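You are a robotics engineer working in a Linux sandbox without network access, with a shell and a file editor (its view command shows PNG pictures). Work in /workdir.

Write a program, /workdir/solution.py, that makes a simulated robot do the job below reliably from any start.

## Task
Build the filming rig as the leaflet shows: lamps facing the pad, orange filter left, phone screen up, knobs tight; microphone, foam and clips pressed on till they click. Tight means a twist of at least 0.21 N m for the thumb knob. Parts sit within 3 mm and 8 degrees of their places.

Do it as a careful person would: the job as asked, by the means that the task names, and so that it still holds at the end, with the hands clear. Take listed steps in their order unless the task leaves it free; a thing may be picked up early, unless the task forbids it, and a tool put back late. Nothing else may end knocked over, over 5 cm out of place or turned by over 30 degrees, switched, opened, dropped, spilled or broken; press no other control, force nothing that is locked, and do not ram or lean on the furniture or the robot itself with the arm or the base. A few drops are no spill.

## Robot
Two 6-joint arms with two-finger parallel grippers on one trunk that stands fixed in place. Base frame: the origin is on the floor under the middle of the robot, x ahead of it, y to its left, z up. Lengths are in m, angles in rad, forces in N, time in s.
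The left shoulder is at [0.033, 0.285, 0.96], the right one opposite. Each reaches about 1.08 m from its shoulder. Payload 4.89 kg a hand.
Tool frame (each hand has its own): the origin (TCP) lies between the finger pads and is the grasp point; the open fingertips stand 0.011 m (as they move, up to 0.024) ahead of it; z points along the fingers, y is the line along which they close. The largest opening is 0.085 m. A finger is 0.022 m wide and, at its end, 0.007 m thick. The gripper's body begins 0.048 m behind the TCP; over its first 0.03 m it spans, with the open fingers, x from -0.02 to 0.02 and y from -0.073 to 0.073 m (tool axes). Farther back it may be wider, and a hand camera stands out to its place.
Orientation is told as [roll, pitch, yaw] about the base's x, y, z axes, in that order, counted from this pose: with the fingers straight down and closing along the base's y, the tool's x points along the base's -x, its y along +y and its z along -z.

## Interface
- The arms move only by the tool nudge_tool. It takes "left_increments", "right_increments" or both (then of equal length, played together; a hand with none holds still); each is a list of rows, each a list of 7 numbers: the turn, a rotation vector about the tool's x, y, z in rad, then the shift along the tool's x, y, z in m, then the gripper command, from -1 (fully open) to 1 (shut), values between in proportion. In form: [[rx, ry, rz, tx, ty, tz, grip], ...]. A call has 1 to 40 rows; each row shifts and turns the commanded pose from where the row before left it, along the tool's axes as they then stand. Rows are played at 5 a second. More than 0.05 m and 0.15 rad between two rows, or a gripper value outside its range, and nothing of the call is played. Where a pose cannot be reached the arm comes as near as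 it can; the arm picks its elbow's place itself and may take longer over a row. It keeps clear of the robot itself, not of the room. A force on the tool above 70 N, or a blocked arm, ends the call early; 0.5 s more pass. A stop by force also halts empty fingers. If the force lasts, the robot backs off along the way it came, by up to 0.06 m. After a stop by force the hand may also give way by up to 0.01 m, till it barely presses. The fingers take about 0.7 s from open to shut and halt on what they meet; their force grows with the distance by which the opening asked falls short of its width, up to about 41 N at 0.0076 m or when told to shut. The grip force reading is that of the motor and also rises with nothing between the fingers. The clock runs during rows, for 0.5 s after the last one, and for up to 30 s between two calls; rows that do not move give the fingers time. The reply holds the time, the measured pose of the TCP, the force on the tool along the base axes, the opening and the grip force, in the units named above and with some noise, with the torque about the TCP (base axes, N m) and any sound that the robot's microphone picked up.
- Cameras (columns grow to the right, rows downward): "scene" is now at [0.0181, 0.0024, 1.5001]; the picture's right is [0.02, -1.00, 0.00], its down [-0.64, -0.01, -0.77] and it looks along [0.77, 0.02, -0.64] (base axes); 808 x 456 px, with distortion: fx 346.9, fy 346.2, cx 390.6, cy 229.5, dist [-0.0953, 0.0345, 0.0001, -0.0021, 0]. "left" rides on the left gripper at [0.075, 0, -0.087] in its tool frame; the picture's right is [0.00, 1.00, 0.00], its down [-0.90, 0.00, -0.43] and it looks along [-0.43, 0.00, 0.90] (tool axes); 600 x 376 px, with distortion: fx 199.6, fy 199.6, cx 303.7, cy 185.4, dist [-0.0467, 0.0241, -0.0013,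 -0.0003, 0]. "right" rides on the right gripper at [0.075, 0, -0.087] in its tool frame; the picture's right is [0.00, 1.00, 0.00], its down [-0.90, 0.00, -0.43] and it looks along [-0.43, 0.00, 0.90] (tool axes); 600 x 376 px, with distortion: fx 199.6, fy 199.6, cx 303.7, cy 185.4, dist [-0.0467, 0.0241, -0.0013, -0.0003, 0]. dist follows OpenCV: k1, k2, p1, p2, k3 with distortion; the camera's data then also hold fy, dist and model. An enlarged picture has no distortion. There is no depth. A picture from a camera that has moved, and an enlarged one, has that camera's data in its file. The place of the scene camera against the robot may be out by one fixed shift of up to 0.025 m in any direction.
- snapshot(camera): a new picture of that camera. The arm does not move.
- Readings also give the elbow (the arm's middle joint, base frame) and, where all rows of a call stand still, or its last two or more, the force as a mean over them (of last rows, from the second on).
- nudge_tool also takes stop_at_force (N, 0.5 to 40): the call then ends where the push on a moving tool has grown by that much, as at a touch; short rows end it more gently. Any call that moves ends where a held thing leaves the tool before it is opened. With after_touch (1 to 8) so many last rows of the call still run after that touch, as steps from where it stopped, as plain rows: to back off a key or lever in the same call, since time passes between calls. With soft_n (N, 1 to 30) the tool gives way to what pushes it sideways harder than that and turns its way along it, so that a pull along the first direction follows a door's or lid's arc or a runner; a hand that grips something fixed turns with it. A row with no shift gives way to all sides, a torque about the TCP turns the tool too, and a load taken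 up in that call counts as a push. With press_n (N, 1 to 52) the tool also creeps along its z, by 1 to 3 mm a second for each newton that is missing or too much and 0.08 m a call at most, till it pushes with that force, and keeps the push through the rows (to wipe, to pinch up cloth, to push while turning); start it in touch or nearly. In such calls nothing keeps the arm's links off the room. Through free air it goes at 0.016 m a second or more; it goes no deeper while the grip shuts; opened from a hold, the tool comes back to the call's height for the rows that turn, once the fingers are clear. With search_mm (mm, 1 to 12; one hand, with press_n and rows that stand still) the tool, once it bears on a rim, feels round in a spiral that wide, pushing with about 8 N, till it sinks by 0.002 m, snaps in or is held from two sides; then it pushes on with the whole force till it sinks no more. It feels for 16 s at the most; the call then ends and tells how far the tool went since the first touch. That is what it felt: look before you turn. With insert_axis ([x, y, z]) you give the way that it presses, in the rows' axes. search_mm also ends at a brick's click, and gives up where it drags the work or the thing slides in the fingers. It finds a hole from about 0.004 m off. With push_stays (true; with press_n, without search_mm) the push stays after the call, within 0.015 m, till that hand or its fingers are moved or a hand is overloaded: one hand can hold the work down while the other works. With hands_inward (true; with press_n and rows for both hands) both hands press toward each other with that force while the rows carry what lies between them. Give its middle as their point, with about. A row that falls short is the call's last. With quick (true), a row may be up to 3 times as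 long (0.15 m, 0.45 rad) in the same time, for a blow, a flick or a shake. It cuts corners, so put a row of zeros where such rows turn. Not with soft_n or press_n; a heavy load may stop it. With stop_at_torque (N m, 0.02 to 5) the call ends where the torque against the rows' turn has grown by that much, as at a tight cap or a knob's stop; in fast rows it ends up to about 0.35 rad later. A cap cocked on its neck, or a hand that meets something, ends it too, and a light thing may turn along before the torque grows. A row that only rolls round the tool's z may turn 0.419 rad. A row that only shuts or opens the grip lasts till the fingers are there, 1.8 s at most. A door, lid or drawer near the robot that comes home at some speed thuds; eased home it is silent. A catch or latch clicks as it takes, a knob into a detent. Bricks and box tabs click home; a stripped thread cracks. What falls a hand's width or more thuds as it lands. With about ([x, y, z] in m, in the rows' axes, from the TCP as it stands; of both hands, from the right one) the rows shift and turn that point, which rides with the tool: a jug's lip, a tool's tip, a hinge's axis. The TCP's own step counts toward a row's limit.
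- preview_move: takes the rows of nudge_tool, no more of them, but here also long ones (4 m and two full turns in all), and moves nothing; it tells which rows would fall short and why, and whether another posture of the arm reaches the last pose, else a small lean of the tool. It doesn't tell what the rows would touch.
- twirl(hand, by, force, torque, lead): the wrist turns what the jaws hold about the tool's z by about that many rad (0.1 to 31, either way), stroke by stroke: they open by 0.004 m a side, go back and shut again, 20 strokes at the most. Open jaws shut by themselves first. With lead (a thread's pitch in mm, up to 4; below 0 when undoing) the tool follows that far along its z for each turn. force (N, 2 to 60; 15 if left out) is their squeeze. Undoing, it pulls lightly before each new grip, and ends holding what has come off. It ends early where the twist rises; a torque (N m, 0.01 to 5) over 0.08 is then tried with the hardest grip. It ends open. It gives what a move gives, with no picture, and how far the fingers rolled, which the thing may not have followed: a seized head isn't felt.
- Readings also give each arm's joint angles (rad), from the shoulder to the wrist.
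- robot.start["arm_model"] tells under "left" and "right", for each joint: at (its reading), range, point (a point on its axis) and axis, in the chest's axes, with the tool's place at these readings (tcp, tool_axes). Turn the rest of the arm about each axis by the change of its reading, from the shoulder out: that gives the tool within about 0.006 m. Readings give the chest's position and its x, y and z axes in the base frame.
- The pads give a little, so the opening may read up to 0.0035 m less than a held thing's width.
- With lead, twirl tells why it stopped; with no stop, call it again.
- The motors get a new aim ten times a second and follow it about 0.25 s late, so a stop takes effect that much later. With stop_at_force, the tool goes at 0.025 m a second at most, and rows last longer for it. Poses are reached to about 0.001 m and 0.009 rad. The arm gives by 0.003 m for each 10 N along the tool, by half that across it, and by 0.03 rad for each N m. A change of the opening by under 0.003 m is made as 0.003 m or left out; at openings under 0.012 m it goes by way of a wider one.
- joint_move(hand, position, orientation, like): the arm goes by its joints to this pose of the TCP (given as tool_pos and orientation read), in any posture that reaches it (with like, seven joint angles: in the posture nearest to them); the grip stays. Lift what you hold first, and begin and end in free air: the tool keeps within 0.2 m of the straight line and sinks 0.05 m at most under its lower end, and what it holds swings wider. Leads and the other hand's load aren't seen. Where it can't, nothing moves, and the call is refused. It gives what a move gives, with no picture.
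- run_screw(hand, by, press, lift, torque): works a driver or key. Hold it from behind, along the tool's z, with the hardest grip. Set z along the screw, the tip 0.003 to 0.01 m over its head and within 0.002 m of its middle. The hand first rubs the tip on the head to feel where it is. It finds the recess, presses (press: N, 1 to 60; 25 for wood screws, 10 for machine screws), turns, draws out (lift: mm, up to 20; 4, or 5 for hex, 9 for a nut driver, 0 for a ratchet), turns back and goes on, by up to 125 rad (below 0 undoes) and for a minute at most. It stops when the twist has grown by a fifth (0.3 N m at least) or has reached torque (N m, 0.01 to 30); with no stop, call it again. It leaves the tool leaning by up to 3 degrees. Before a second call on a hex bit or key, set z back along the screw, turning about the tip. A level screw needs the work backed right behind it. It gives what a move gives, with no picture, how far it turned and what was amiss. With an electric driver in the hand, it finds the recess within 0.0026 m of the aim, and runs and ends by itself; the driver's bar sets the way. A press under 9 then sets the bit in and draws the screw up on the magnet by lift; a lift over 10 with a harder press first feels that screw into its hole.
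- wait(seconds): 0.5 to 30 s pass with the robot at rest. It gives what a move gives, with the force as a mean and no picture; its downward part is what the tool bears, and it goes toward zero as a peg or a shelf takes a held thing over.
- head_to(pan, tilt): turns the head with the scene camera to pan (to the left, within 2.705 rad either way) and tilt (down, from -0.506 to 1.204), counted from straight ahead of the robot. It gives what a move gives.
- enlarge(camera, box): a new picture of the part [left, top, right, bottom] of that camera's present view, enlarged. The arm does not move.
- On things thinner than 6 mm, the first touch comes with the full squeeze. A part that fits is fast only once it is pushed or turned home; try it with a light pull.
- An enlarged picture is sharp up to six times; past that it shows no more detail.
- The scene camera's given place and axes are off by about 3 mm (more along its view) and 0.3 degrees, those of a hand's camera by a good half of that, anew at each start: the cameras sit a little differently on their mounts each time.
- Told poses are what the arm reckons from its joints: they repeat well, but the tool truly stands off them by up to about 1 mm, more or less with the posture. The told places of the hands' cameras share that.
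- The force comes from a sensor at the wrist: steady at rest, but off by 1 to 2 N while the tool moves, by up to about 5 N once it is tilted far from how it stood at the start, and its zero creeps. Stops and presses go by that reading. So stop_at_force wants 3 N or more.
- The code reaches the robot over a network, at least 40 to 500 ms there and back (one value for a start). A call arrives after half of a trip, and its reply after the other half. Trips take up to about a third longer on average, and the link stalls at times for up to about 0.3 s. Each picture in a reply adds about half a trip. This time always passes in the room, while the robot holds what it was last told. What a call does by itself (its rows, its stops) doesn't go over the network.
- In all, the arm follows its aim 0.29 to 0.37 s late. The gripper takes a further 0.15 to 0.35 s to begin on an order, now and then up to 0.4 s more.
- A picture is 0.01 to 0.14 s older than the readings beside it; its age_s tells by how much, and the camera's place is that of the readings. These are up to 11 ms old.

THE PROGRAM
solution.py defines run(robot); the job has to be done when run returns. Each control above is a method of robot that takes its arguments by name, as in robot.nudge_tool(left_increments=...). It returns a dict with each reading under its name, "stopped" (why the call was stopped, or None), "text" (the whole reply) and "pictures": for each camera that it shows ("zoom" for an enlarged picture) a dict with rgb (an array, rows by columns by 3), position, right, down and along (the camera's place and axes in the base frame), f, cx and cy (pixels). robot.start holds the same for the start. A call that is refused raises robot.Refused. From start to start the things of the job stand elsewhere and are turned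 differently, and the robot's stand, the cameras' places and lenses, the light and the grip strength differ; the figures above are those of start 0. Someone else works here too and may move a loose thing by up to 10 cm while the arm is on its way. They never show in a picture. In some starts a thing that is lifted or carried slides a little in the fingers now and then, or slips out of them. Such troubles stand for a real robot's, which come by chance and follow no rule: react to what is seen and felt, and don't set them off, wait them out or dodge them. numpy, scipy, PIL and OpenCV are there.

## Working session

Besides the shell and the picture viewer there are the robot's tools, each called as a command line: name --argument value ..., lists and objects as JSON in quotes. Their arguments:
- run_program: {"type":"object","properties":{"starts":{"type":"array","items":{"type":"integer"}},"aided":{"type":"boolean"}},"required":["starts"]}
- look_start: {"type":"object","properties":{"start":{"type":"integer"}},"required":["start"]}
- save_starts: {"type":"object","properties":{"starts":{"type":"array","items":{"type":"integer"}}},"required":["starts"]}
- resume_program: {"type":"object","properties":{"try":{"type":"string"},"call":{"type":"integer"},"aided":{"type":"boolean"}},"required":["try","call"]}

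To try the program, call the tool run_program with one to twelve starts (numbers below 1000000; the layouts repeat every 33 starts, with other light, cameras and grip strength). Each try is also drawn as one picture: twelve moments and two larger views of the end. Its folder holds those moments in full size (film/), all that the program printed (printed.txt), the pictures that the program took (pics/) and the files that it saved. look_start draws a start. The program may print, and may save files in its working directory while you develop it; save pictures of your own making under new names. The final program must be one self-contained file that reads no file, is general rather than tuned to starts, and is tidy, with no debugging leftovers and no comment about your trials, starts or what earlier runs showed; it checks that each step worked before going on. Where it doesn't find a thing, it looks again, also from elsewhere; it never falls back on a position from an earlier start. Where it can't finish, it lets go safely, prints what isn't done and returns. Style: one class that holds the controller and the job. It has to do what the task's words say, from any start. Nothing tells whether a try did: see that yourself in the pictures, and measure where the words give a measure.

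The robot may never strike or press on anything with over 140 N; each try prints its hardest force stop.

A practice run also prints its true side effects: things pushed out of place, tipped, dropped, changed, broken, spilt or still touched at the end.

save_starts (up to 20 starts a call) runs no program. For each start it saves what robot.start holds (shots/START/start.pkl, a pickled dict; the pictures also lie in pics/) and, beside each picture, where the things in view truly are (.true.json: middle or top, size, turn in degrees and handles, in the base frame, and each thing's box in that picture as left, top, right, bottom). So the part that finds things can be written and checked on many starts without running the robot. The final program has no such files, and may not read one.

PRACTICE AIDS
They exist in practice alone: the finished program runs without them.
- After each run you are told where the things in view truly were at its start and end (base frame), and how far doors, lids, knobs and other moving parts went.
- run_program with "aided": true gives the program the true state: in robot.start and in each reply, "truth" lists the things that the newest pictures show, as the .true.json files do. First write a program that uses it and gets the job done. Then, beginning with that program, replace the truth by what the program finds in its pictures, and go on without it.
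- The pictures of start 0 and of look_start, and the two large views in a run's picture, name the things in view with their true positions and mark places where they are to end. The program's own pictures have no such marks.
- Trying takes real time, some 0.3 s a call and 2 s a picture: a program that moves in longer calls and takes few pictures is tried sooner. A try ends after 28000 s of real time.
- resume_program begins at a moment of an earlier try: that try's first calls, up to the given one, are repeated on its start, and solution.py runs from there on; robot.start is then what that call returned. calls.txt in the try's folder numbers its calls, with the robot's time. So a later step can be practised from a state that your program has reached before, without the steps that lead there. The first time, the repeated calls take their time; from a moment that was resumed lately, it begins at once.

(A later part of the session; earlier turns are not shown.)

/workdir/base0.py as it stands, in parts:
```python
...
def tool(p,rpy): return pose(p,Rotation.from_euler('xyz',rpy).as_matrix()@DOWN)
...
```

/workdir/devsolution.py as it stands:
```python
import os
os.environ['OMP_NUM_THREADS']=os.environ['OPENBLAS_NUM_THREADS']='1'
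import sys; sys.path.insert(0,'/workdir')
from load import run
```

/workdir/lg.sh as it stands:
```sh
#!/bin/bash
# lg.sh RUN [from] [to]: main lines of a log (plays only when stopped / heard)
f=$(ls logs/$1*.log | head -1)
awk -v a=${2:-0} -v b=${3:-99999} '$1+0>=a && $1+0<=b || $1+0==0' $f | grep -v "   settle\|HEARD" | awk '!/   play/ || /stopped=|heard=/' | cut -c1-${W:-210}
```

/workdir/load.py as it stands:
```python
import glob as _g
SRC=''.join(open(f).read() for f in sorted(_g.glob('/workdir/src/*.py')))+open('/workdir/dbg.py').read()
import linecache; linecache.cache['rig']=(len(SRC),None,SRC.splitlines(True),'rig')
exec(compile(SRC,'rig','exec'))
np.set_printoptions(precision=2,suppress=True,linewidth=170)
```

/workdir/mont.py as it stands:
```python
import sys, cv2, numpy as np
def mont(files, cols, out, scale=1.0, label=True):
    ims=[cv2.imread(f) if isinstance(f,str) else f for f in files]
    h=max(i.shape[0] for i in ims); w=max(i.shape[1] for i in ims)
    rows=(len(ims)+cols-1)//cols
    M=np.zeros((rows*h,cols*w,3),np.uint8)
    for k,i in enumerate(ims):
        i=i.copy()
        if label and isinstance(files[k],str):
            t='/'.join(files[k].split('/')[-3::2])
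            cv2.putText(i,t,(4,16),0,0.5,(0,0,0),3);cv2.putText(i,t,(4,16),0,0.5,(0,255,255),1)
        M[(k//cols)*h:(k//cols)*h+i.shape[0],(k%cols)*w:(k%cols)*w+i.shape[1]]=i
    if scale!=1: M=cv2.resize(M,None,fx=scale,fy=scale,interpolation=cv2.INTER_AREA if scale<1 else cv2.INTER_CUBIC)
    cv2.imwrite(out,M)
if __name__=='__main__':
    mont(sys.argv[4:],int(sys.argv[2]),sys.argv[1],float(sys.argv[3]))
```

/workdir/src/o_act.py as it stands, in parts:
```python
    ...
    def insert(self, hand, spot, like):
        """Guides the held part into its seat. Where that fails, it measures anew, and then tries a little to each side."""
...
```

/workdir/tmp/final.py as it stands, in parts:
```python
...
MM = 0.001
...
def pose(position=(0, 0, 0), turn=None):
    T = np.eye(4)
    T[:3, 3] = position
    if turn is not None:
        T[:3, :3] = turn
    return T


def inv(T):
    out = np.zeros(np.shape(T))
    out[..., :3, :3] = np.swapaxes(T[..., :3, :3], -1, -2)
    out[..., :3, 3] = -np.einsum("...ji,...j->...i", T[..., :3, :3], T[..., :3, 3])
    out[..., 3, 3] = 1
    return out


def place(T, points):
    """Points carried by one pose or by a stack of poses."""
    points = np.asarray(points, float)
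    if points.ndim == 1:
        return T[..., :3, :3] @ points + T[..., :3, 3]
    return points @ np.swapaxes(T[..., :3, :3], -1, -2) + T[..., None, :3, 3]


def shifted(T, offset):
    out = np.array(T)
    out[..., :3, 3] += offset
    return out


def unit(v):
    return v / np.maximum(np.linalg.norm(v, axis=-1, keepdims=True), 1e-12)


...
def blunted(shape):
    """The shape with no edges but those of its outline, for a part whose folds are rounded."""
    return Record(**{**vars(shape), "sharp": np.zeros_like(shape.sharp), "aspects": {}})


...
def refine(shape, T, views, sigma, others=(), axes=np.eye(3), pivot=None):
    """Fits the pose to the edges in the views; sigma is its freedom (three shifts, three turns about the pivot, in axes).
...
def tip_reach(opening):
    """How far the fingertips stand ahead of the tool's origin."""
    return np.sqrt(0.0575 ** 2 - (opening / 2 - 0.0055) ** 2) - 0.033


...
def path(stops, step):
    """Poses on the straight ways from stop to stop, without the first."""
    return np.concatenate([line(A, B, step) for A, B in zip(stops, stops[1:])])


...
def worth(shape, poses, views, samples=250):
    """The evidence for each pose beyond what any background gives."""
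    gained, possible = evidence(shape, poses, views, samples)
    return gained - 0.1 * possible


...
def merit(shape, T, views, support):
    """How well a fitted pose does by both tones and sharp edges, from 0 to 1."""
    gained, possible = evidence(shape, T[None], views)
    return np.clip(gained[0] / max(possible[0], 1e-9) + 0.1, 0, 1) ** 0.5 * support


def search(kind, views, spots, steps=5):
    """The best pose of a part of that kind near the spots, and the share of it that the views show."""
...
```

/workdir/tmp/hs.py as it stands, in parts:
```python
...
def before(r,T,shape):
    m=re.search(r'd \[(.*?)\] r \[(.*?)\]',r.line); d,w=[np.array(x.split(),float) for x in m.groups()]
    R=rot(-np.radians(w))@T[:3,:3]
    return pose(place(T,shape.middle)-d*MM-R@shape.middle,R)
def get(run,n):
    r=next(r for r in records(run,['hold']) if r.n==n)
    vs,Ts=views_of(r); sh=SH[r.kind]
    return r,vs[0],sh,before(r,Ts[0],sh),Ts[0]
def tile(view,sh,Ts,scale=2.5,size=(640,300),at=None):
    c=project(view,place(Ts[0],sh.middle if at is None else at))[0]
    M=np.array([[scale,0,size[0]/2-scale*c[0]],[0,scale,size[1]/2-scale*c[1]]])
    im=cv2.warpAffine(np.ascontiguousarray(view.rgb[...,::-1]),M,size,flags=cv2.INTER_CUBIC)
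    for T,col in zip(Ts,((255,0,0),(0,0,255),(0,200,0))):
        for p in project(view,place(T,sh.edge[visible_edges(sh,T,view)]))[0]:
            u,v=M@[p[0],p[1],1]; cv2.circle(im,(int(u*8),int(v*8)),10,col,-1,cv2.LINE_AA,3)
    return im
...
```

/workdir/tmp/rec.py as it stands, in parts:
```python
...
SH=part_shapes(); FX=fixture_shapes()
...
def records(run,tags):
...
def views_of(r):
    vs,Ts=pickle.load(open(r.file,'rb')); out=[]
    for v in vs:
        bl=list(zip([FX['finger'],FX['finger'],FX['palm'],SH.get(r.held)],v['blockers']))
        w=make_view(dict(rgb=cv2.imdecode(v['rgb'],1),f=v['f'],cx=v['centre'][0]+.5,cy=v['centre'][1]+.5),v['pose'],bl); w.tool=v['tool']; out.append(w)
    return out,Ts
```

```bash
cd /workdir && export OMP_NUM_THREADS=1 PYTHONPATH=.:$PYTHONPATH && W=200 ./lg.sh 041_start202 95 135; cat tmp/rec.py | head -60; sed -n 200,265p solution.py; sed -n 858,965p solution.py
```

```text
   0     0 ==== checkpoint base real 26 cpu 7 MB 187
  96   244    play right 19 {'stop_at_force': 24} miss [ 0.2 -0.1 15.7] [-0.1  0.  -0.1] F [-4.1 -1.4  1.9] open 17.5 stopped=stopped in row 18 (right hand): FORCE heard=snap
  96   244 PUSHED 24 [-4.1 -1.4  1.9]
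 100   250   told [-0.5  -1.    0.04] [-0.09  0.01 -0.13]
 100   250 RESULT microphone 1 0.94 [ 0.3  -0.15  0.09] 0.0 deg
 100   250 ==== checkpoint foam real 415 cpu 77 MB 362
 102   254   told [-0.56 -0.79  0.01] [-0.08  0.07 -0.13]
 104   257   told [-0.13 -1.14  0.23] [-0.08  0.05 -0.18]
 104   257 inspect foam support 0.99 of [0.98 0.99] [0.98 0.99] d [0.8 0.2 1. ] r [-13.3  -4.8 -40.7] at [947. -56. 762.] up [-0.28 -0.19  0.94] low 740.6
 106   263   told [-0.24 -1.06 -0.17] [-0.01  0.14 -0.19]
 108   268   told [ 0.16 -1.27  0.34] [-0.07  0.13 -0.06]
 108   268 inspect upright support 0.95 of [0.95 0.95] [0.71 0.71] d [ 2.1 -0.8  0.7] r [ 0.2  0.1 -0.4] at [900. -96. 834.] up [-0.  0.  1.] low 748.6
 111   276   told [-0.48 -0.95  0.33] [-0.02  0.03 -0.11]
 111   276 pick upright right gap 39.7 support 0.95 d [ 0.1 -0.7  0. ] r [-0.2  0.   0.1]
 116   286   told [-0.66 -1.05  0.22] [ 0.    0.05 -0.1 ]
 116   286 hold [0.85 0.74 0.76 0.85 0.78 0.83 0.82] d [0.8 0.3 4.1] r [-0.2  0.5  0.1] open 19.9 1 SLID
 118   292   told [-0.43 -0.88  0.11] [-0.01  0.05 -0.12]
 118   292 hold [0.77 0.67 0.68 0.63 0.74 0.73 0.74] d [-0.2 -0.4  0. ] r [ 0.4  0.1 -0.1] open 19.9 2 
 120   295    play right 27 {'stop_at_force': 4} miss [ 1.   0.2 22. ] [-0.2 -0.4  0.1] F [ 1.1 -0.5  0.6] open 19.9 stopped=stopped in row 7 (right hand): FORCE
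 120   295 PUT off [ 0.3  2.1 19. ] r [ 0.4 -0.2  0.1] F [ 1.1 -0.5  0.6]
 124   303   told [-0.05 -0.85  0.4 ] [ 0.01  0.02 -0.14]
 126   308   told [-0.29 -0.98 -0.01] [ 0.01  0.12 -0.16]
 126   308 inspect foam support 0.99 of [0.99 0.99] [0.99 0.99] d [ 0.1 -0.6 -0.4] r [-0.6  0.3  0.2] at [947. -57. 761.] up [-0.28 -0.2   0.94] low 740.1
 126   308 PLAN foam 0.72 right True tilt [ 9.93 29.99] w 30.00
 129   318   told [-0.57 -1.08  0.09] [-0.03  0.05 -0.13]
 129   318 pick foam right gap 50.0 support 0.95 d [0.8 0.5 0. ] r [-0.  0.  0.]
 133   328    play right 1 {} miss [-0.1 -0.3  1.2] [ 0.2  0.2 -0.2] F [-1.2 -1.4  2.7] open 25.6 stopped=stopped in row 1 (right hand): the held thing left the tool; the commanded pose is now the mea
"""recorded overlay views with their kinds"""
import sys; sys.path.insert(0,'/workdir')
from dev import *
import re
SH=part_shapes(); FX=fixture_shapes()
def kind_of(s):
    for k in sorted(SH,key=len,reverse=True):
        if k in s: return k
def records(run,tags):
    out=[]; held=None; hand=None
    for l in open(f'/workdir/logs/{run}.log'):
        m=re.match(r'\s*(\d+)\s+\d+ +(\w+) (.*)',l)
        if not m: continue
        n,tag,rest=int(m[1]),m[2],m[3]
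        if tag=='PLAN': held=kind_of(rest[:16])
        if tag=='play': hand=rest.split()[0]
        t={'RESULT':'result'}.get(tag,tag)
        if t in tags:
            f=f'/workdir/runs/{run}/ov/{n:04d}_{t}.pkl'
            k='base' if t=='base' else held if t=='hold' else kind_of(rest[:16])
            if os.path.exists(f): out.append(Record(n=n,tag=t,kind=k,held=held,file=f,hand=hand,line=rest,run=run))
    return out
def views_of(r):
    vs,Ts=pickle.load(open(r.file,'rb')); out=[]
    for v in vs:
        bl=list(zip([FX['finger'],FX['finger'],FX['palm'],SH.get(r.held)],v['blockers']))
        w=make_view(dict(rgb=cv2.imdecode(v['rgb'],1),f=v['f'],cx=v['centre'][0]+.5,cy=v['centre'][1]+.5),v['pose'],bl); w.tool=v['tool']; out.append(w)
    return out,Ts
# Places on the base, whose x runs to the rig's right and y to its back.
PAD_AT, RING_AT, SHOE_AT, SOCKET_AT = (0, -10), (55, 64.3), (85, -50), (110, 30)


def part_shapes():
    """The parts, each with z up as it stands in the rig and its origin under its middle."""
    sides = (-1, 1)
    base = [box(both(134.8), both(84.9), (0, 8), "slate", 2), lathe([(11, 8), (11, 25)], "slate", RING_AT)]
    base_marks = [disc(7.8, 25, Z, "slate", RING_AT), disc(6.4, 23.6, Z, "hole", RING_AT)]
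    for s in sides:
        shoe, socket = SHOE_AT[0] * s, SOCKET_AT[0] * s
        base += [box(span(29.85 * s, 33.85 * s), (-69.9, 49.9), (8, 12), "slate"),
                 box(both(29.85), span(PAD_AT[1] + 56.1 * s, PAD_AT[1] + 59.9 * s), (8, 12), "slate"),
                 box((socket - 15.85, socket + 15.85), (14.15, 45.85), (8, 39.5), "slate", 3),
                 box((shoe - 13.55, shoe + 13.55), (-39.8, -36.7), (8, 14.7), "steel")]
        base_marks.append(panel((socket - 10.3, socket + 10.3), (19.7, 40.3), 39, Z, "hole"))
        for t in sides:
            base += [box(span(shoe + 10.5 * t, shoe + 13.55 * t), (-62.2, -39.8), (8, 12.5), "steel"),
                     box(span(shoe + 6.75 * t, shoe + 13.55 * t), (-59.2, -39.8), (12.5, 14.7), "steel")]

    lamp = [box((-16, 10), both(19.85), (9.2, 49), "dark", 2), box(both(6), both(6), (3.1, 9.2), "dark"),
            box(both(10), both(10), (0, 3.1), "steel", 2), box((10, 16.3), both(19.85), (9.2, 12), "dark")]
    lamp += [box((10, 16.3), span(18.1 * s, 19.85 * s), (12, 49), "dark") for s in sides]
    lamp += [box((14.3, 16.3), span(15.1 * s, 18.1 * s), (12, 46), "dark") for s in sides]
    lamp_marks = [panel((-12.1, 0.05), both(14), 49, Z, "hole"), panel(10, both(15.2), (14.7, 46.3), X, "white")]

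    bridge = [box(span(56 * s, 65 * s), both(31.4), (0, 7.5), "red") for s in sides]
    for s in sides:
        bridge += [box(span(65 * s, 124.4 * s), both(13), (0, 7.5), "red", 3),
                   box(both(56), span(21 * s, 31.4 * s), (0, 7.5), "red"),
                   box(span(63.2 * s, 65.9 * s), both(31.4), (7.5, 12.3), "red")]
        for t in sides:
            bridge += [box(span(18.1 * s, 63.2 * s), span(28.7 * t, 31.4 * t), (7.5, 12.3), "red"),
                       box(span(31 * s, 49 * s), span(31.4 * t, 35.9 * t), (0, 3.3), "red")]
    bridge_marks = [disc(4.6, z, n, "hole", (SOCKET_AT[0] * s, 0)) for s in sides for z, n in ((7.5, Z), (0, -Z))]

    def gel(tone):
        return make_shape([box(both(1.55), both(17.45), (0, 42.6), tone), box(both(1.55), both(17.45), (42.6, 52), "black")])

    return {
        "base": make_shape(base, base_marks, 3),
        "pad": make_shape([box(both(29.1), both(55.2), (0, 13), "white", 2.5, True)],
                          [panel(both(27), span(a * s, b * s), 13, Z, "red")
                           for s in sides for a, b in ((30.1, 31.8), (35, 40.9), (44, 45.9))], 3),
        "microphone": make_shape([lathe([(5, 0), (6, 1), (6, 15)], "steel"), lathe([(8.9, 15), (8.9, 70)], "black"),
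                                  lathe([(7.1, 70), (7.1, 85.8), (5.4, 87.6)], "steel")]),
        "foam": make_shape([lathe([(15, 0), (15, 24), (12, 30), (6, 34)], "red")],
                           [disc(9, 0, -Z, "red"), disc(7.2, 1.5, -Z, "hole")]),
        "lamp": make_shape(lamp, lamp_marks),
        "battery": make_shape([box(both(5.4), both(13.35), (0, 31.2), "white"),
                               box(both(5.4), both(13.35), (31.2, 37.8), "green")]),
        "orange filter": gel("orange"),
        "blue filter": gel("blue"),
        "upright": make_shape([box(both(9.85), both(9.85), (0, 149.7), "steel"),
                               lathe([(4, 149.7), (4, 170.6), (3, 171.6)], "steel")], pitch=3),
        "bridge": make_shape(bridge, bridge_marks, 3),
        "knob": make_shape([lathe([(8, 0), (8, 6.5)], "dark"), lathe([(15.9, 6.5), (15.9, 18.5)], "dark")],
                           [disc(4.2, 18.5, Z, "hole")]),
        "phone": make_shape([box(both(62.5), both(28), (0, 9), "steel", 2.5, True)],
                            [panel(both(59.8), both(25.6), 9, Z, "black")], 3),
        "clip": make_shape([box(both(8), both(35.5), (14.2, 18), "yellow")]
                           + [box(both(8), span(32.3 * s, 35.5 * s), (0, 14.2), "yellow") for s in sides]),
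    }


def fixture_shapes():
        guesses.append(resting(kind.shape, rot(leans) @ random.choice(turns, len(picks)), middles, ground))
    return best_fit(kind.shape, np.concatenate(guesses), views, all_ups(kind), 0.1, ground)


def wander(shape, T, views, frame, spread):
    """The likeliest poses of a part that may have shifted and turned from that pose, by about that spread in the frame's axes."""
    random, best = np.random.default_rng(2), T[None]
    for scales, tries, count in (([0.25, 1], 400 * np.count_nonzero(spread), 12), ([0.25], 120, 6), ([0.08], 120, 3)):
        moves = random.normal(size=(tries * len(best), 6)) * spread * random.choice(scales, (tries * len(best), 6))
        motions = np.tile(np.eye(4), (len(moves), 1, 1))
        motions[:, :3, :3], motions[:, :3, 3] = rot(moves[:, 3:]), moves[:, :3]
        trial = np.concatenate([best, frame @ motions @ inv(frame) @ np.repeat(best, tries, 0)])
        best = distinct(shape, trial, worth(shape, trial, views, 120), count, 3 * MM)
    return best


def all_ups(kind):
    return [rot(Z * 2 * np.pi * k / kind.turns) @ up for up in kind.ups for k in range(kind.turns)]


# ---------------------------------------------------------------- kinds of parts and ways to hold them

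ROUND = 18
APPROACH, LIFT, HOVER = 0.045, 0.03, 0.006
REGRIP = 1.0
CLICKING, FLAT, LOFTY = ("microphone", "foam", "clip"), ("pad", "bridge", "phone"), ("bridge", "phone")
KNOB_RIM, KNOB_GAP, STROKE_STEP = 12.5 * MM * Z, 0.044, np.radians(7.5)
THREAD, LEAD, TIGHT = 39.0, 0.19 * MM, 0.31


def like_turns(turns):
    return np.array([pose(turn=rot(Z * 2 * np.pi * k / turns)) for k in range(turns)])


def make_grips(shape, axis, width, centres, turns):
    """Tool poses on a part for jaws that close along that axis, for each of its like turns; with what each costs.

    A grip is the better the more of the pads it uses, the deeper it is and the nearer it is to their and the part's middle.
    """
    width *= MM
    tip = tip_reach(width)
    ahead = -Z if axis is not Z else -X
    signs = (1, -1) if turns % 2 or axis is Z else (1,)
    poses = np.array([pose(np.array(centre) * MM + turn @ [aside * MM, 0, overlap * MM - tip], turn)
                      for sign in signs for tilt in np.radians(np.arange(0, 360, 15))
                      for turn in [rot(axis * tilt) @ np.c_[np.cross(sign * axis, ahead), sign * axis, ahead]]
                      for centre in centres for aside in (-6, 0, 6) for overlap in (-1, 0.5, 2, 3.5, 5, 7, 10, 14)])
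    pad = np.array([(x * MM, 0, tip - back * MM) for x in range(-9, 10, 3) for back in np.arange(0.5, 30, 1.5)])
    touching = np.all([gap_to(shape, np.eye(4), place(poses, pad + side * (width / 2 - 0.7 * MM) * Y), 0.0, MM) < 0
                       for side in (-1, 1)], 0)
    count = np.maximum(touching.sum(1), 1)
    lever = np.sum(place(poses, pad) * touching[..., None], 1) / count[:, None] - shape.middle
    columns = ((tip - pad[:, 2]) * touching).reshape(len(poses), 7, -1).max(2)
    depth = columns.sum(1) / np.maximum(np.count_nonzero(columns, 1), 1)
    cost = (2.8 / np.sqrt(count) + 3 * np.exp(-depth / (6 * MM)) + np.linalg.norm(lever * [30, 30, 2], axis=1)
            + 25 * np.abs(touching @ pad[:, 0]) / count)
    poses, cost = poses[count > 5], cost[count > 5]
    balls = hand_balls(min(width + 4 * MM, FULL_OPEN))
    gaps = gap_to(shape, np.eye(4), place(poses, balls[:, :3]), balls[:, 3], 6 * MM)
    free = (gaps[:, :FINGER_BALLS].min(1) > MM) & (gaps[:, FINGER_BALLS:].min(1) > 2 * MM)
    return like_turns(turns)[:, None] @ poses[free], np.full(free.sum(), width), cost[free]


def part_kinds():
    """What there is to know of each kind of part.

    count: how many there are; turns: how many turns about z look alike; tones: what gives it away;
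    ups: which sides may lie upward; stands: which of them it can be put down with;
    jaws: the axes, widths and points by which it can be held.
    """
    def column(*heights):
        return [(0, 0, z) for z in heights]

    def pairs(z, *places):
        return [(s * x, s * y, z) for x, y in places for s in (-1, 1)]

    gel, rails, arms = [(Y, 34.9, column(32, 39, 46))], pairs(3.75, (0, 26.2)), pairs(3.75, (82, 0), (112, 0))
    table = {
        "base": (1, 1, ["slate"], [Z], [], []),
        "bridge": (1, 2, ["red"], [Z, -Z], [Z],
                   [(Y, 62.8, column(4)), (Y, 10.4, rails), (Y, 26, arms),
                    (Z, 7.5, rails[1:] + arms[1::2] + [(82, 7, 3.75), (82, -7, 3.75)])]),
        "phone": (1, 2, ["black"], [Z, -Z], [Z],
                  [(Y, 56, column(4) + pairs(4, (24, 0), (48, 0))), (Z, 9, [(0, 20, 4.5), (50, 20, 4.5), (50, -20, 4.5)])]),
        "pad": (1, 2, ["red"], [Z, -Z], [Z],
                [(X, 58.2, column(7.5) + pairs(7.5, (0, 22), (0, 44))), (Z, 13, [(20, 0, 6.5), (20, 44, 6.5), (-20, 44, 6.5)])]),
        "orange filter": (1, 2, ["orange"], [Z, X], [X], gel),
        "blue filter": (1, 2, ["blue"], [Z, X], [X], gel),
        "upright": (2, 4, [], [Z, X], [X], [(X, 19.7, column(80, 135))]),
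        "microphone": (1, ROUND, ["black"], [Z, X], [], [(X, 17.8, column(55))]),
        "clip": (2, 2, ["yellow"], [Z, -Z, X], [Z, X], [(Y, 71, column(10)), (X, 16, column(16)), (Z, 3.8, column(16.1))]),
        "foam": (1, ROUND, ["red"], [Z, -Z, X, rot(0.4 * Y) @ -Z], [Z, X], [(X, 30, column(15))]),
        "battery": (2, 2, ["green"], [Z, -Z, X, Y], [Z, X, Y],
                    [(X, 10.8, column(19, 32)), (Y, 26.7, column(19, 32)), (Z, 37.8, column(18.9))]),
        "lamp": (2, 1, ["hole", "dark", "yellow"], [Z, -Z, X, -X, Y, -Y], [Z, X],
                 [(Y, 39.7, [(-3, 0, 25), (-3, 0, 38)]), (X, 32.3, [(0.15, -14, 36), (0.15, 14, 36)])]),
        "knob": (2, ROUND, ["hole", "dark"], [Z, -Z, X], [Z, X], [(X, 31.8, column(12.5))]),
    }
    grounds = {"base": [TABLE], "bridge": [TABLE, MAT, MAT + 0.01], "phone": [TABLE, MAT, MAT + 0.008]}
    shapes, kinds = part_shapes(), {}
    for name, (count, turns, tones, ups, stands, jaws) in table.items():
        kind = kinds[name] = Record(name=name, shape=shapes[name], count=count, turns=turns, tones=tones, ups=ups,
                                    stands=stands, grounds=grounds.get(name, [TABLE, MAT]))
        if jaws:
            grips, widths, costs = zip(*[make_grips(kind.shape, *jaw, turns) for jaw in jaws])
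            kind.grips, kind.widths = np.concatenate(grips, 1), np.concatenate(widths)
            kind.costs = np.concatenate(costs) - min(map(np.min, costs))
    return kinds
```

```bash
cd /workdir && export OMP_NUM_THREADS=1 PYTHONPATH=.:$PYTHONPATH && cat > tmp/up1.py <<'EOF'
import sys; sys.path.insert(0,'/workdir/tmp')
from hs import *
for n in (116,118):
    r,v,sh,A,B=get('041_start202',n)
    print(n, np.round(A,3))
    pads=(tip_reach(0.0199)-0.006)*Z; free=[0.0015, 0.0005, 0.0015, 0.03, 0.04, 0.02]
    best=None
    for d in range(-10,40,3):
        G=A@pose(-d*MM*Z)
        T,s=refine(sh,G,[v],free,pivot=place(inv(G),pads))
        print(d, round(s,3), np.round((inv(A)@T)[:3,3]*1000,1), round(float(worth(sh,T[None],[v],250)[0]),3), round(merit(sh,T,[v],s),3))
        if best is None or s>best[0]: best=(s,T)
    im=tile(v,sh,[B,best[1]],1.3,(900,600))
    cv2.imwrite(f'/workdir/tmp/m{n}.png',im)
cv2.imwrite('/workdir/tmp/m.png',np.hstack([cv2.imread(f'/workdir/tmp/m{n}.png') for n in (116,118)]))
EOF
python tmp/up1.py
```

```text
116 [[-0.97 -0.   -0.26  0.04]
 [-0.    1.    0.    0.  ]
 [ 0.26  0.   -0.97  0.14]
 [ 0.    0.    0.    1.  ]]
-10 0.334 [ 0.   3.5 10.1] -0.001 0.0
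-7 0.347 [1.3 3.6 7.2] -0.001 0.0
-4 0.336 [2.1 3.8 4.3] -0.001 0.0
-1 0.28 [-6.5  2.9  1. ] -0.001 0.0
2 0.306 [-8.2 -1.  -1.9] -0.001 0.0
5 0.333 [-7.1 -1.2 -5.2] -0.001 0.0
8 0.355 [-6.5 -1.4 -8.1] -0.001 0.0
11 0.34 [ -5.7  -1.3 -11. ] -0.001 0.0
14 0.357 [ -4.5  -1.3 -14.2] -0.001 0.0
17 0.344 [ -1.9  -1.5 -17. ] -0.001 0.0
20 0.443 [ -5.   -5.6 -20. ] -0.001 0.0
23 0.452 [ -1.3  -5.8 -22.9] -0.001 0.0
26 0.427 [  1.5  -5.9 -25.6] -0.001 0.0
29 0.438 [ -1.6  -5.9 -29. ] -0.001 0.0
32 0.429 [  4.1  -6.3 -31.7] -0.001 0.0
35 0.411 [ -4.3  -6.  -34.9] -0.001 0.0
38 0.473 [  4.7   8.6 -37.6] -0.001 0.0
118 [[-0.96 -0.   -0.27  0.04]
 [-0.    1.   -0.    0.  ]
 [ 0.27 -0.   -0.96  0.14]
 [ 0.    0.    0.    1.  ]]
-10 0.309 [-0.4 -5.5 10.2] -0.001 0.0
-7 0.331 [-1.1 -5.6  7. ] -0.001 0.0
-4 0.316 [-0.3  2.3  3.9] -0.001 0.0
-1 0.308 [ 1.2 -6.2  1.3] -0.001 0.0
2 0.334 [ 0.6 -6.5 -1.7] -0.001 0.0
5 0.336 [ 2.  -6.7 -4.6] -0.001 0.0
8 0.408 [-6.3  6.5 -8. ] -0.001 0.0
11 0.413 [ -3.4  -7.3 -10.9] -0.001 0.0
14 0.397 [ -8.4   6.5 -13.7] -0.001 0.0
17 0.431 [ -4.3  -7.6 -16.8] -0.001 0.0
20 0.393 [ -0.7   7.5 -19.8] -0.001 0.0
23 0.455 [ -2.2  -7.9 -22.8] -0.001 0.0
26 0.462 [ -3.    7.5 -25.8] -0.001 0.0
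29 0.498 [ -0.1  -8.3 -28.8] -0.001 0.0
32 0.471 [ -1.8  -8.3 -31.7] -0.001 0.0
35 0.463 [ -0.6  -8.5 -34.8] -0.001 0.0
38 0.447 [  1.4  -8.8 -37.7] -0.001 0.0
```

View /workdir/tmp/m.png

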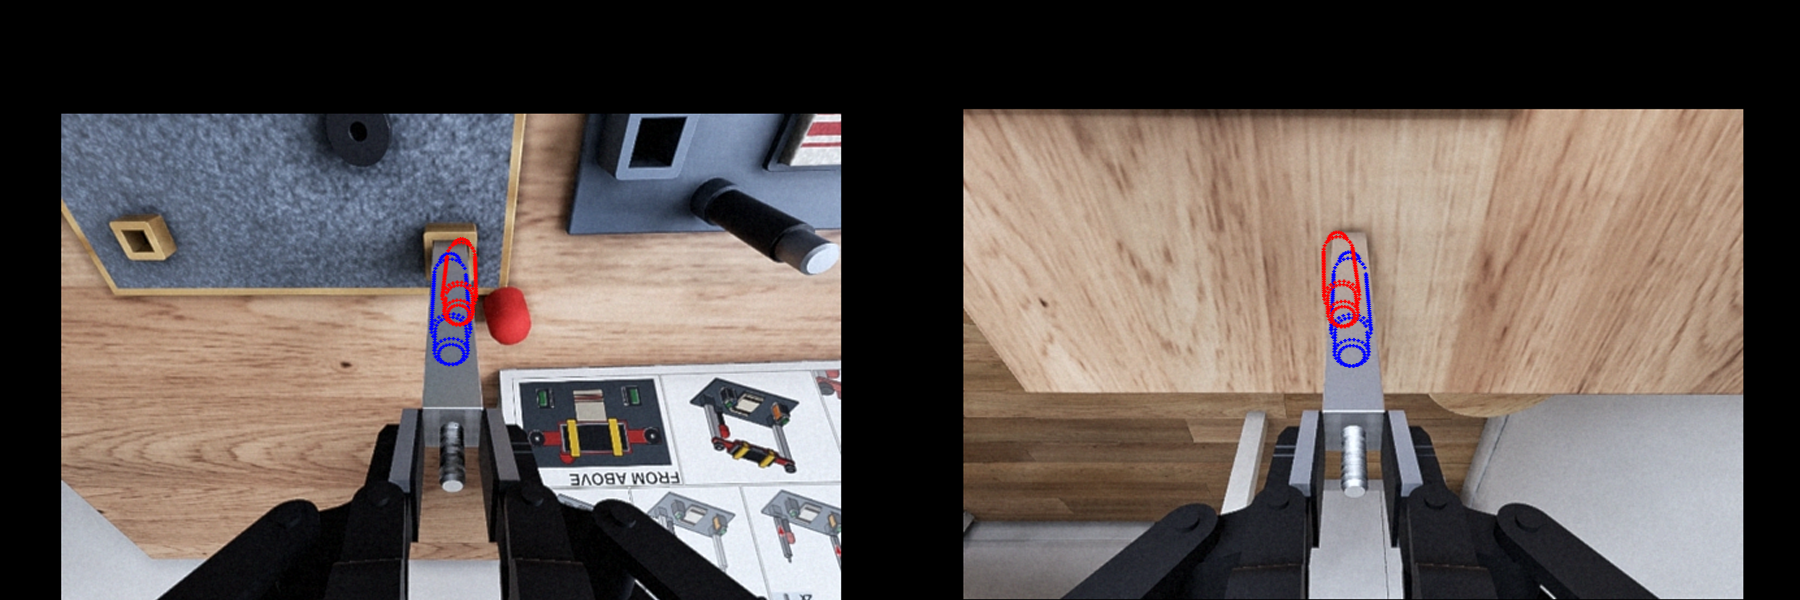

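```bash
cd /workdir && export OMP_NUM_THREADS=1 PYTHONPATH=.:$PYTHONPATH && cat > tmp/up1.py <<'EOF'
import sys; sys.path.insert(0,'/workdir/tmp')
from hs import *
def getk(run,n,kind):
    r=next(r for r in records(run,['hold']) if r.n==n); r.kind=r.held=kind
    vs,Ts=views_of(r); sh=SH[kind]
    return r,vs[0],sh,before(r,Ts[0],sh),Ts[0]
if __name__=='__main__':
  for n in (116,118):
    r,v,sh,A,B=getk('041_start202',n,'upright')
    print(n, np.round(A,3))
    pads=(tip_reach(0.0199)-0.006)*Z; free=[0.0015, 0.0005, 0.0015, 0.03, 0.04, 0.02]
    best=None
    for d in range(-10,40,3):
        G=A@pose(-d*MM*Z)
        T,s=refine(sh,G,[v],free,pivot=place(inv(G),pads))
        print(d, round(s,3), np.round((inv(A)@T)[:3,3]*1000,1), round(float(worth(sh,T[None],[v],250)[0]),3), round(merit(sh,T,[v],s),3))
        if best is None or s>best[0]: best=(s,T)
    im=tile(v,sh,[B,best[1]],1.8,(800,700))
    cv2.imwrite(f'/workdir/tmp/m{n}.png',im)
  cv2.imwrite('/workdir/tmp/m.png',np.hstack([cv2.imread(f'/workdir/tmp/m{n}.png') for n in (116,118)]))
EOF
python tmp/up1.py
```

```text
116 [[-0.97 -0.   -0.26  0.04]
 [-0.    1.    0.   -0.  ]
 [ 0.26  0.   -0.97  0.14]
 [ 0.    0.    0.    1.  ]]
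-10 0.835 [2.3 0.4 8.9] 0.001 0.499
-7 0.831 [1.6 0.4 7.1] 0.001 0.487
-4 0.718 [1.3 0.5 3.3] 0.0 0.384
-1 0.701 [ 2.2  0.5 -0.7] 0.0 0.394
2 0.826 [-0.7  0.7 -2.9] 0.001 0.505
5 0.847 [-0.5  0.6 -4.1] 0.001 0.519
8 0.859 [-2.7  0.9 -8.1] 0.001 0.51
11 0.847 [ -1.6   0.8 -10.8] 0.001 0.499
14 0.853 [ -0.4   0.7 -14. ] 0.001 0.494
17 0.817 [  0.9   0.7 -17.1] 0.0 0.462
20 0.827 [  1.7   0.5 -19.3] 0.001 0.496
23 0.947 [  3.9   0.6 -24.6] 0.001 0.702
26 0.946 [  4.3   0.6 -25.7] 0.001 0.696
29 0.882 [  5.3   0.6 -28.5] 0.001 0.559
32 0.868 [  1.4   0.7 -32.1] 0.001 0.521
35 0.849 [  2.2   0.6 -34.2] 0.001 0.511
38 0.786 [  3.5   0.6 -37.6] 0.0 0.427
118 [[-0.96 -0.   -0.27  0.04]
 [-0.    1.   -0.    0.  ]
 [ 0.27 -0.   -0.96  0.14]
 [ 0.    0.    0.    1.  ]]
-10 0.747 [ 0.1 -1.1 10.1] 0.001 0.459
-7 0.726 [ 0.7 -1.1  6.5] 0.001 0.424
-4 0.669 [ 0.6 -1.1  3.6] 0.001 0.383
-1 0.671 [ 0.5 -1.1  0.6] 0.0 0.375
2 0.681 [ 0.8 -1.1 -2.9] 0.001 0.39
5 0.723 [ 0.6 -1.2 -5.7] 0.001 0.419
8 0.711 [-0.2 -1.2 -7.3] 0.001 0.415
11 0.722 [  0.1  -1.2 -10.3] 0.001 0.438
14 0.758 [ -1.1  -1.3 -14. ] 0.001 0.464
17 0.861 [  1.   -1.3 -19.3] 0.001 0.598
20 0.936 [  1.5  -1.2 -21. ] 0.001 0.676
23 0.905 [  0.5  -1.3 -22. ] 0.001 0.649
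26 0.833 [  0.1  -1.4 -25.6] 0.001 0.518
29 0.852 [  1.1  -1.4 -28.7] 0.001 0.529
32 0.791 [  2.1  -1.3 -31.5] 0.001 0.467
35 0.764 [  3.2  -1.3 -35.6] 0.0 0.434
38 0.687 [  0.3  -1.5 -38.9] 0.0 0.373
```

View /workdir/tmp/m.png

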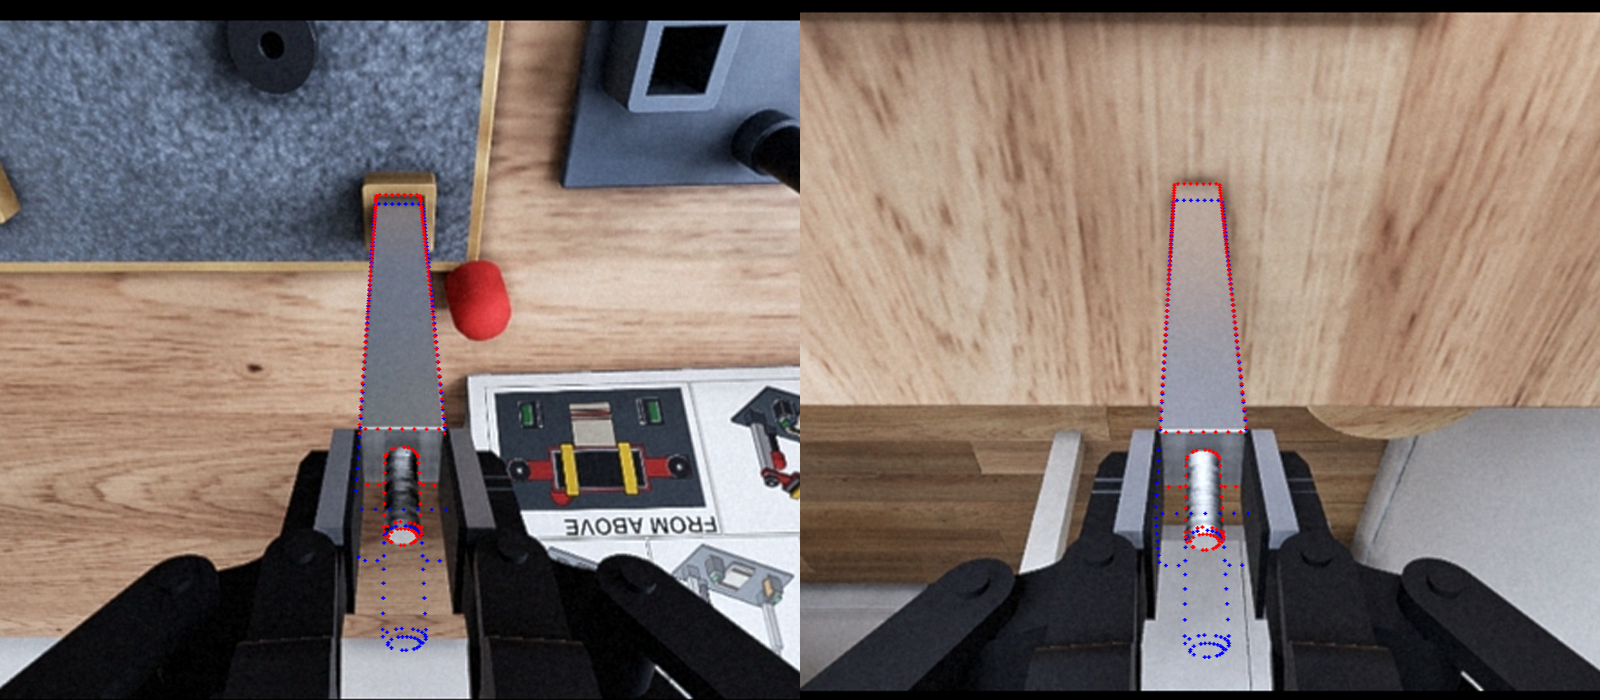

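```bash
cd /workdir && export OMP_NUM_THREADS=1 PYTHONPATH=.:$PYTHONPATH && sed -i "s/        if tag=='PLAN': held=kind_of(rest\[:16\])/        if tag in('PLAN','pick'): held=kind_of(rest[:16])/" tmp/rec.py && nproc && ls logs | sed 's/_.*//' | sort | uniq -c | tail -12 && ls runs | sed 's/_.*//' | sort | uniq -c | tail -12 && ls runs/041_start202/ov | wc -l && grep -n "def measure_hold" -A22 dev.py devsolution.py dbg.py | head -80
```

```text
1
      8 027
      8 028
      8 029
      8 030
      8 031
      8 033
      8 036
      8 037
      8 038
      8 039
     12 041
      1 exp15.log
      8 030
      8 031
      4 032
      8 033
      1 034
      1 035
      8 036
      8 037
      8 038
      8 039
     12 040
     12 041
346
```

```bash
cd /workdir && export OMP_NUM_THREADS=1 PYTHONPATH=.:$PYTHONPATH && grep -n "hold" dbg.py | head -20; cat > tmp/up2.py <<'EOF'
import sys,glob,time; sys.path.insert(0,'/workdir/tmp')
from hs import *
free=[0.0015, 0.0005, 0.0015, 0.03, 0.04, 0.02]
out=[]; tot=low=0
t0=time.time()
for f in sorted(glob.glob('/workdir/logs/0[34]*_start*.log')):
    run=os.path.basename(f)[:-4]
    if run[:3] not in sys.argv[1:]: continue
    for r in records(run,['hold']):
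        if r.kind in(None,'foam'): continue
        tot+=1
        sup=np.array(re.match(r'\[(.*?)\]',r.line)[1].split(),float)
        if sup.max()>=0.9: continue
        vs,Ts=views_of(r); v=vs[0]; sh=SH[r.kind]; B=Ts[0]; A=before(r,B,sh)
        if r.kind=='clip': sh=blunted(sh)
        gap=float(re.search(r'open ([\d.]+)',r.line)[1])*MM
        pads=(tip_reach(gap)-0.006)*Z
        s0=refine(sh,B,[v],[1e-4]*3+[1e-3]*3,pivot=place(inv(B),pads))[1]
        low+=1
        down=unit(-v.tool[2,:3]*[1,0,1])
        fits=[refine(sh,G,[v],free,pivot=place(inv(G),pads)) for k in range(2,7) for G in [shifted(A,5*MM*k*down)]]
        T,s=max(fits,key=lambda f:f[1])
        d=np.abs(place(T,sh.corners)-place(B,sh.corners)).max()
        if s>s0+min(0.1,0.4*(1-s0))*0.5 and d>1.5*MM:
            print(run,r.n,r.kind,'s0 %.2f s %.2f need %.2f d %.1f'%(s0,s,s0+min(0.1,0.4*(1-s0)),d*1000),flush=True)
print(tot,low,time.time()-t0)
EOF
timeout 570 python tmp/up2.py 041 039 038
```

```text
13:    T=inv(target)@b.measured(hand)@hand.hold
039_start184 349 upright s0 0.76 s 0.89 need 0.86 d 29.9
041_start202 116 upright s0 0.85 s 0.93 need 0.91 d 20.6
041_start202 118 upright s0 0.67 s 0.95 need 0.77 d 20.7
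1300 41 8.24520993232727
```

```bash
cd /workdir && export OMP_NUM_THREADS=1 PYTHONPATH=.:$PYTHONPATH && W=200 ./lg.sh 039_start184 335 375; cat > tmp/up3.py <<'EOF'
import sys; sys.path.insert(0,'/workdir/tmp')
from hs import *
free=[0.0015, 0.0005, 0.0015, 0.03, 0.04, 0.02]
ims=[]
for a in sys.argv[1:]:
    run,n=a.split('@'); r,v,sh,A,B=get(run[:3]+'_start'+run[3:],int(n))
    gap=float(re.search(r'open ([\d.]+)',r.line)[1])*MM
    pads=(tip_reach(gap)-0.006)*Z
    down=unit(-v.tool[2,:3]*[1,0,1])
    fits=[refine(sh,G,[v],free,pivot=place(inv(G),pads)) for k in range(2,7) for G in [shifted(A,5*MM*k*down)]]
    T,s=max(fits,key=lambda f:f[1])
    ims.append(tile(v,sh,[B,T],1.8,(800,700)))
cv2.imwrite('/workdir/tmp/m.png',np.hstack(ims))
EOF
python tmp/up3.py 039184@349
```

```text
   0     0 ==== checkpoint base real 23 cpu 9 MB 187
 336   758   told [-0.04 -0.95 -0.47] [ 0.08  0.08 -0.02]
 338   762   told [ 0.32 -0.95 -0.47] [ 0.03  0.07 -0.01]
 338   762 inspect upright support 0.89 of [0.89 0.88] [0.65 0.63] d [ 0.4 -0.6  0.4] r [ 0.1 -0.2 -0.1] at [900. 365. 834.] up [0. 0. 1.] low 748.4
 338   762 PLAN left upright 0.05 left True tilt [0.2 0.2] w 19.70
 341   769   told [ 0.05 -0.53 -0.15] [ 0.08 -0.01  0.01]
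 341   769 pick upright left gap 39.7 support 0.88 d [ 0.1 -0.7  0. ] r [ 0.   0.2 -0.1]
 346   781    play left 9 {'stop_at_force': 20} miss [-0.2 -0.1 -0.3] [-0.  -0.2  0.2] F [0.2 0.2 0.2] open 7.6 stopped=stopped in row 9 (left hand): the held thing left the tool; the commanded pose i
 347   782 TROUBLE it slipped in the fingers 
 347   782 ==== checkpoint upright real 563 cpu 94 MB 364
 349   784   told [-0.05 -0.43 -0.25] [0.08 0.02 0.01]
 349   784 hold [0.86 0.76 0.76 0.83 0.85 0.83 0.84] d [ 0.3 -0.   0.3] r [ 0. -0.  0.] open 7.6 1 
 351   788   told [ 0.05 -0.83 -0.35] [0.05 0.01 0.01]
 353   791   told [-0.05 -0.73 -0.05] [0.05 0.02 0.02]
 353   791   peek spread 0.69
 353   791 host base 2 support 0.84 d [-0.8   0.06 -0.8 ] r [-0.15  0.08  0.12] lean [-0.12  0.2 ]
 355   793   told [-0.15 -1.13 -0.45] [ 0.03 -0.01  0.02]
 355   793 hold [0.87 0.37 0.48 0.49 0.7  0.83 0.87] d [12.4  0.5 -9.2] r [-0.3 15.9  0.3] open 7.6 4 SLID
 357   797   told [-0.05 -0.71 -0.3 ] [ 0.12  0.06 -0.02]
 358   800    play left 9 {} miss [-0.  -0.1 -0.2] [-0.  -0.   0.1] F [-0.8 -0.6  0.2] open 0.0 stopped=stopped in row 9 (left hand): the held thing left the tool; the commanded pose is now the measur
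 359   802 TROUBLE it slipped out of the fingers 
 359   802 ==== checkpoint upright real 579 cpu 97 MB 364
 362   811   told [ 0.53 -0.8   0.24] [ 0.12  0.06 -0.04]
 364   814   told [ 0.53 -1.3   0.24] [ 0.11  0.05 -0.05]
 366   818   told [ 0.64 -0.85  0.47] [0.05 0.08 0.03]
 368   825   told [ 1.03 -0.76  0.25] [ 0.02  0.04 -0.05]
 370   828   told [ 0.72 -0.82  0.36] [0.07 0.01 0.04]
 372   832   told [ 0.68 -0.73  0.49] [0.12 0.04 0.07]
 374   836   told [ 0.4  -0.89  0.19] [ 0.06 -0.01 -0.04]
```

View /workdir/tmp/m.png

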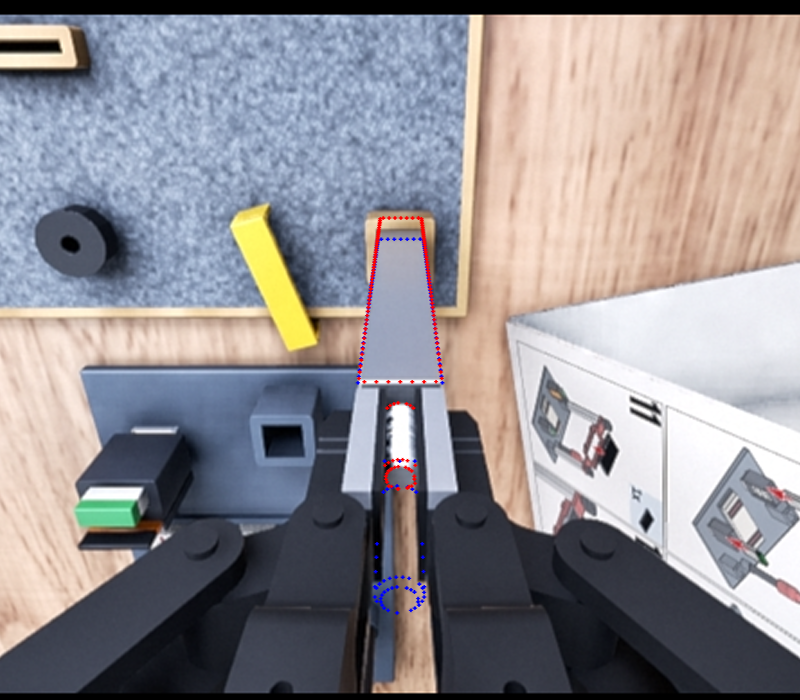

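```bash
cd /workdir && export OMP_NUM_THREADS=1 PYTHONPATH=.:$PYTHONPATH && grep -n "def measure_hold" src/*.py && cat ed.py && sed -n 596,606p solution.py && grep -n "hold" build.py dev.py devsolution.py | head -20; ls; cat devsolution.py; cat build.py
```

```text
src/o_act.py:49:    def measure_hold(self, hand):
import re,glob
def _where(test):
    hits=[p for p in sorted(glob.glob('/workdir/src/*.py')) if test(open(p).read())]
    return hits[0] if len(hits)==1 else None
def sub(*pairs):
    """replaces unique texts anywhere in src; reports and goes on where it can't"""
    for a,b in zip(pairs[::2],pairs[1::2]):
        p=_where(lambda s:a in s)
        if not p or open(p).read().count(a)!=1: print('!! NOT REPLACED:',a[:150]); continue
        s=open(p).read(); open(p,'w').write(s.replace(a,b))
def fn(name,text):
    """replaces the function or method of that name"""
    pat=r'(?m)^( *)def '+name+r'\('; p=_where(lambda s:re.search(pat,s))
    if not p: print('!! NO FUNCTION',name); return
    s=open(p).read(); m=re.search(pat,s)
    e=re.search(r'\n\n+(?= {0,%d}\S)'%len(m[1]),s[m.end():])
    end=m.end()+e.start() if e else len(s.rstrip('\n'))
    open(p,'w').write(s[:m.start()]+text.strip('\n')+s[end:] if text.strip() else s[:m.start()]+s[end:].lstrip('\n'))
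    share -= 0.045 * np.sin(2 * np.pi * share)
    return np.concatenate([arm_at(hand, qa + share[:-1, None] * (qb - qa))[0], B[None]])


def raised(hand, T, height):
    """The pose that much higher, drawn in toward the shoulder as far as reach demands."""
    inward = unit((SHOULDER * [1, SIDE[hand], 1] - T[:3, 3]) * [1, 1, 0])
    options = np.array([shifted(T, height * Z + back * inward) for back in np.arange(0, 0.3, 0.01)])
    return options[np.argmax(reach_room(hand, options) >= min(0.004, reach_room(hand, T)))]


__pycache__
base0.py
build.py
caltest.py
data
dbg.py
dev.py
devsolution.py
ed.py
findtest.py
lg.sh
load.py
logs
measure.py
mont.py
padfit.py
pics
plain.py
plantest.py
runs
shots
showfit.py
sm.py
solution.py
src
src_bak_017
src_bak_019
src_bak_020
src_bak_021
src_bak_022
src_bak_024
src_bak_026
src_bak_027
src_bak_029
src_bak_031
src_bak_036
src_bak_038
src_bak_040
start0
tmp
tones.py
tri.py
util.py
zooms.py
import os
os.environ['OMP_NUM_THREADS']=os.environ['OPENBLAS_NUM_THREADS']='1'
import sys; sys.path.insert(0,'/workdir')
from load import run
"""build.py [out]: the self-contained program from src/*.py"""
import glob,sys
text=''.join(open(f).read() for f in sorted(glob.glob('/workdir/src/*.py')))
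text=''.join(l for l in text.splitlines(True) if not l.rstrip().endswith('#D'))
compile(text,'solution','exec')
out=sys.argv[1] if len(sys.argv)>1 else '/workdir/tmp/final.py'
open(out,'w').write(text); print(out,text.count('\n'),'lines; longest',max(map(len,text.splitlines())))
```

```bash
cd /workdir && sed -n 45,100p src/o_act.py
```

```text
    def note_hold(self, hand, view):
        """Keeps a picture of the held part, in the tool's frame."""
        hand.views.append(Record(**{**vars(view), "pose": hand.mount, "blockers": self.blockers(hand, np.eye(4), False)}))

    def measure_hold(self, hand):
        """Finds how the part sits in the hand, which is in free air. Tells whether it has stayed as it was.

        It may have slid and turned between the pads. If not, the earlier pictures with their other backgrounds count too.
        """
        self.check_grip(hand)
        shape, soft, gap = hand.load.shape, hand.load.kind.name == "foam", self.opening(hand)
        if soft:
            across = hand.hold[1, :3]
            shape = make_shape([(shape.corners + np.outer(shape.corners @ across, across) * (gap / hand.width - 1), "red")])
        elif hand.load.kind.name == "clip":
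            shape = blunted(shape)
        self.note_hold(hand, self.shoot(hand, place(hand.aim @ hand.hold, shape.middle), shape.radius + 0.012, past_load=False))
        newest, pads, free = hand.views[-1:], (tip_reach(gap) - 0.006) * Z, [0.0015, 0.0005, 0.0015, 0.03, 0.04, 0.02]

        def fitted(T, views, sigma):
            return refine(shape, T, views, sigma, pivot=place(inv(T), pads))

        def slide(T):
            return np.abs(place(T, shape.corners) - place(hand.hold, shape.corners)).max()

        steady = fitted(hand.hold, hand.views[-5:], [0.0012, 0.0005, 0.0012, 0.012, 0.02, 0.012])[0]
        T, support = steady, fitted(steady, newest, [1e-4] * 3 + [1e-3] * 3)[1]
        if slide(steady) > 3 * MM:
            T, support = fitted(steady, newest, free)
        seen = [support]  #D
        for spread, enough in (([0.004, 0, 0.004, 0.03, 0.1, 0], 0.9), ([0.012, 0.001, 0.012, 0.15, 0.5, 0.15], 0.6)):
            if support < enough:
                fits = [fitted(guess, newest, free)
                        for guess in (T, shifted(T, spread[2] * Z), *wander(shape, hand.hold, newest, pose(pads), spread))]
                T, support = max([(T, support + min(0.1, 0.4 * (1 - support)))] + fits,
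                                 key=lambda fit: fit[1] - 0.35 * np.linalg.norm(rotvec(fit[0][:3, :3] @ T[:3, :3].T)))
                seen += [fit[1] for fit in fits]  #D
        log("hold", np.array([support] + seen), moved(hand.hold, T, shape), "open %.1f" % (1000 * gap), len(hand.views), "" if T is steady else "SLID"); show("hold", newest, [(shape, T)])  #D
        if soft and support < 0.7:
            self.set_gap(hand, 0)
            self.check_grip(hand)
        stayed = T is steady or slide(T) < 1.5 * MM
        hand.hold, hand.views = T, hand.views if T is steady else newest
        return stayed

    def carry(self, hand, tool):
        """Takes the hand with its part to that pose. Tells whether the part has stayed as it was between the fingers."""
        self.travel(hand, tool)
        return self.measure_hold(hand)

    def check_grip(self, hand):
        """If the fingers have met, notes that the part is gone and has to be looked for around here."""
        if self.opening(hand) < 1.5 * MM:
            hand.load.pose, hand.load.hint, hand.load = None, place(hand.aim @ hand.hold, hand.load.shape.middle), None
            raise self.trouble("it slipped out of the fingers")
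```

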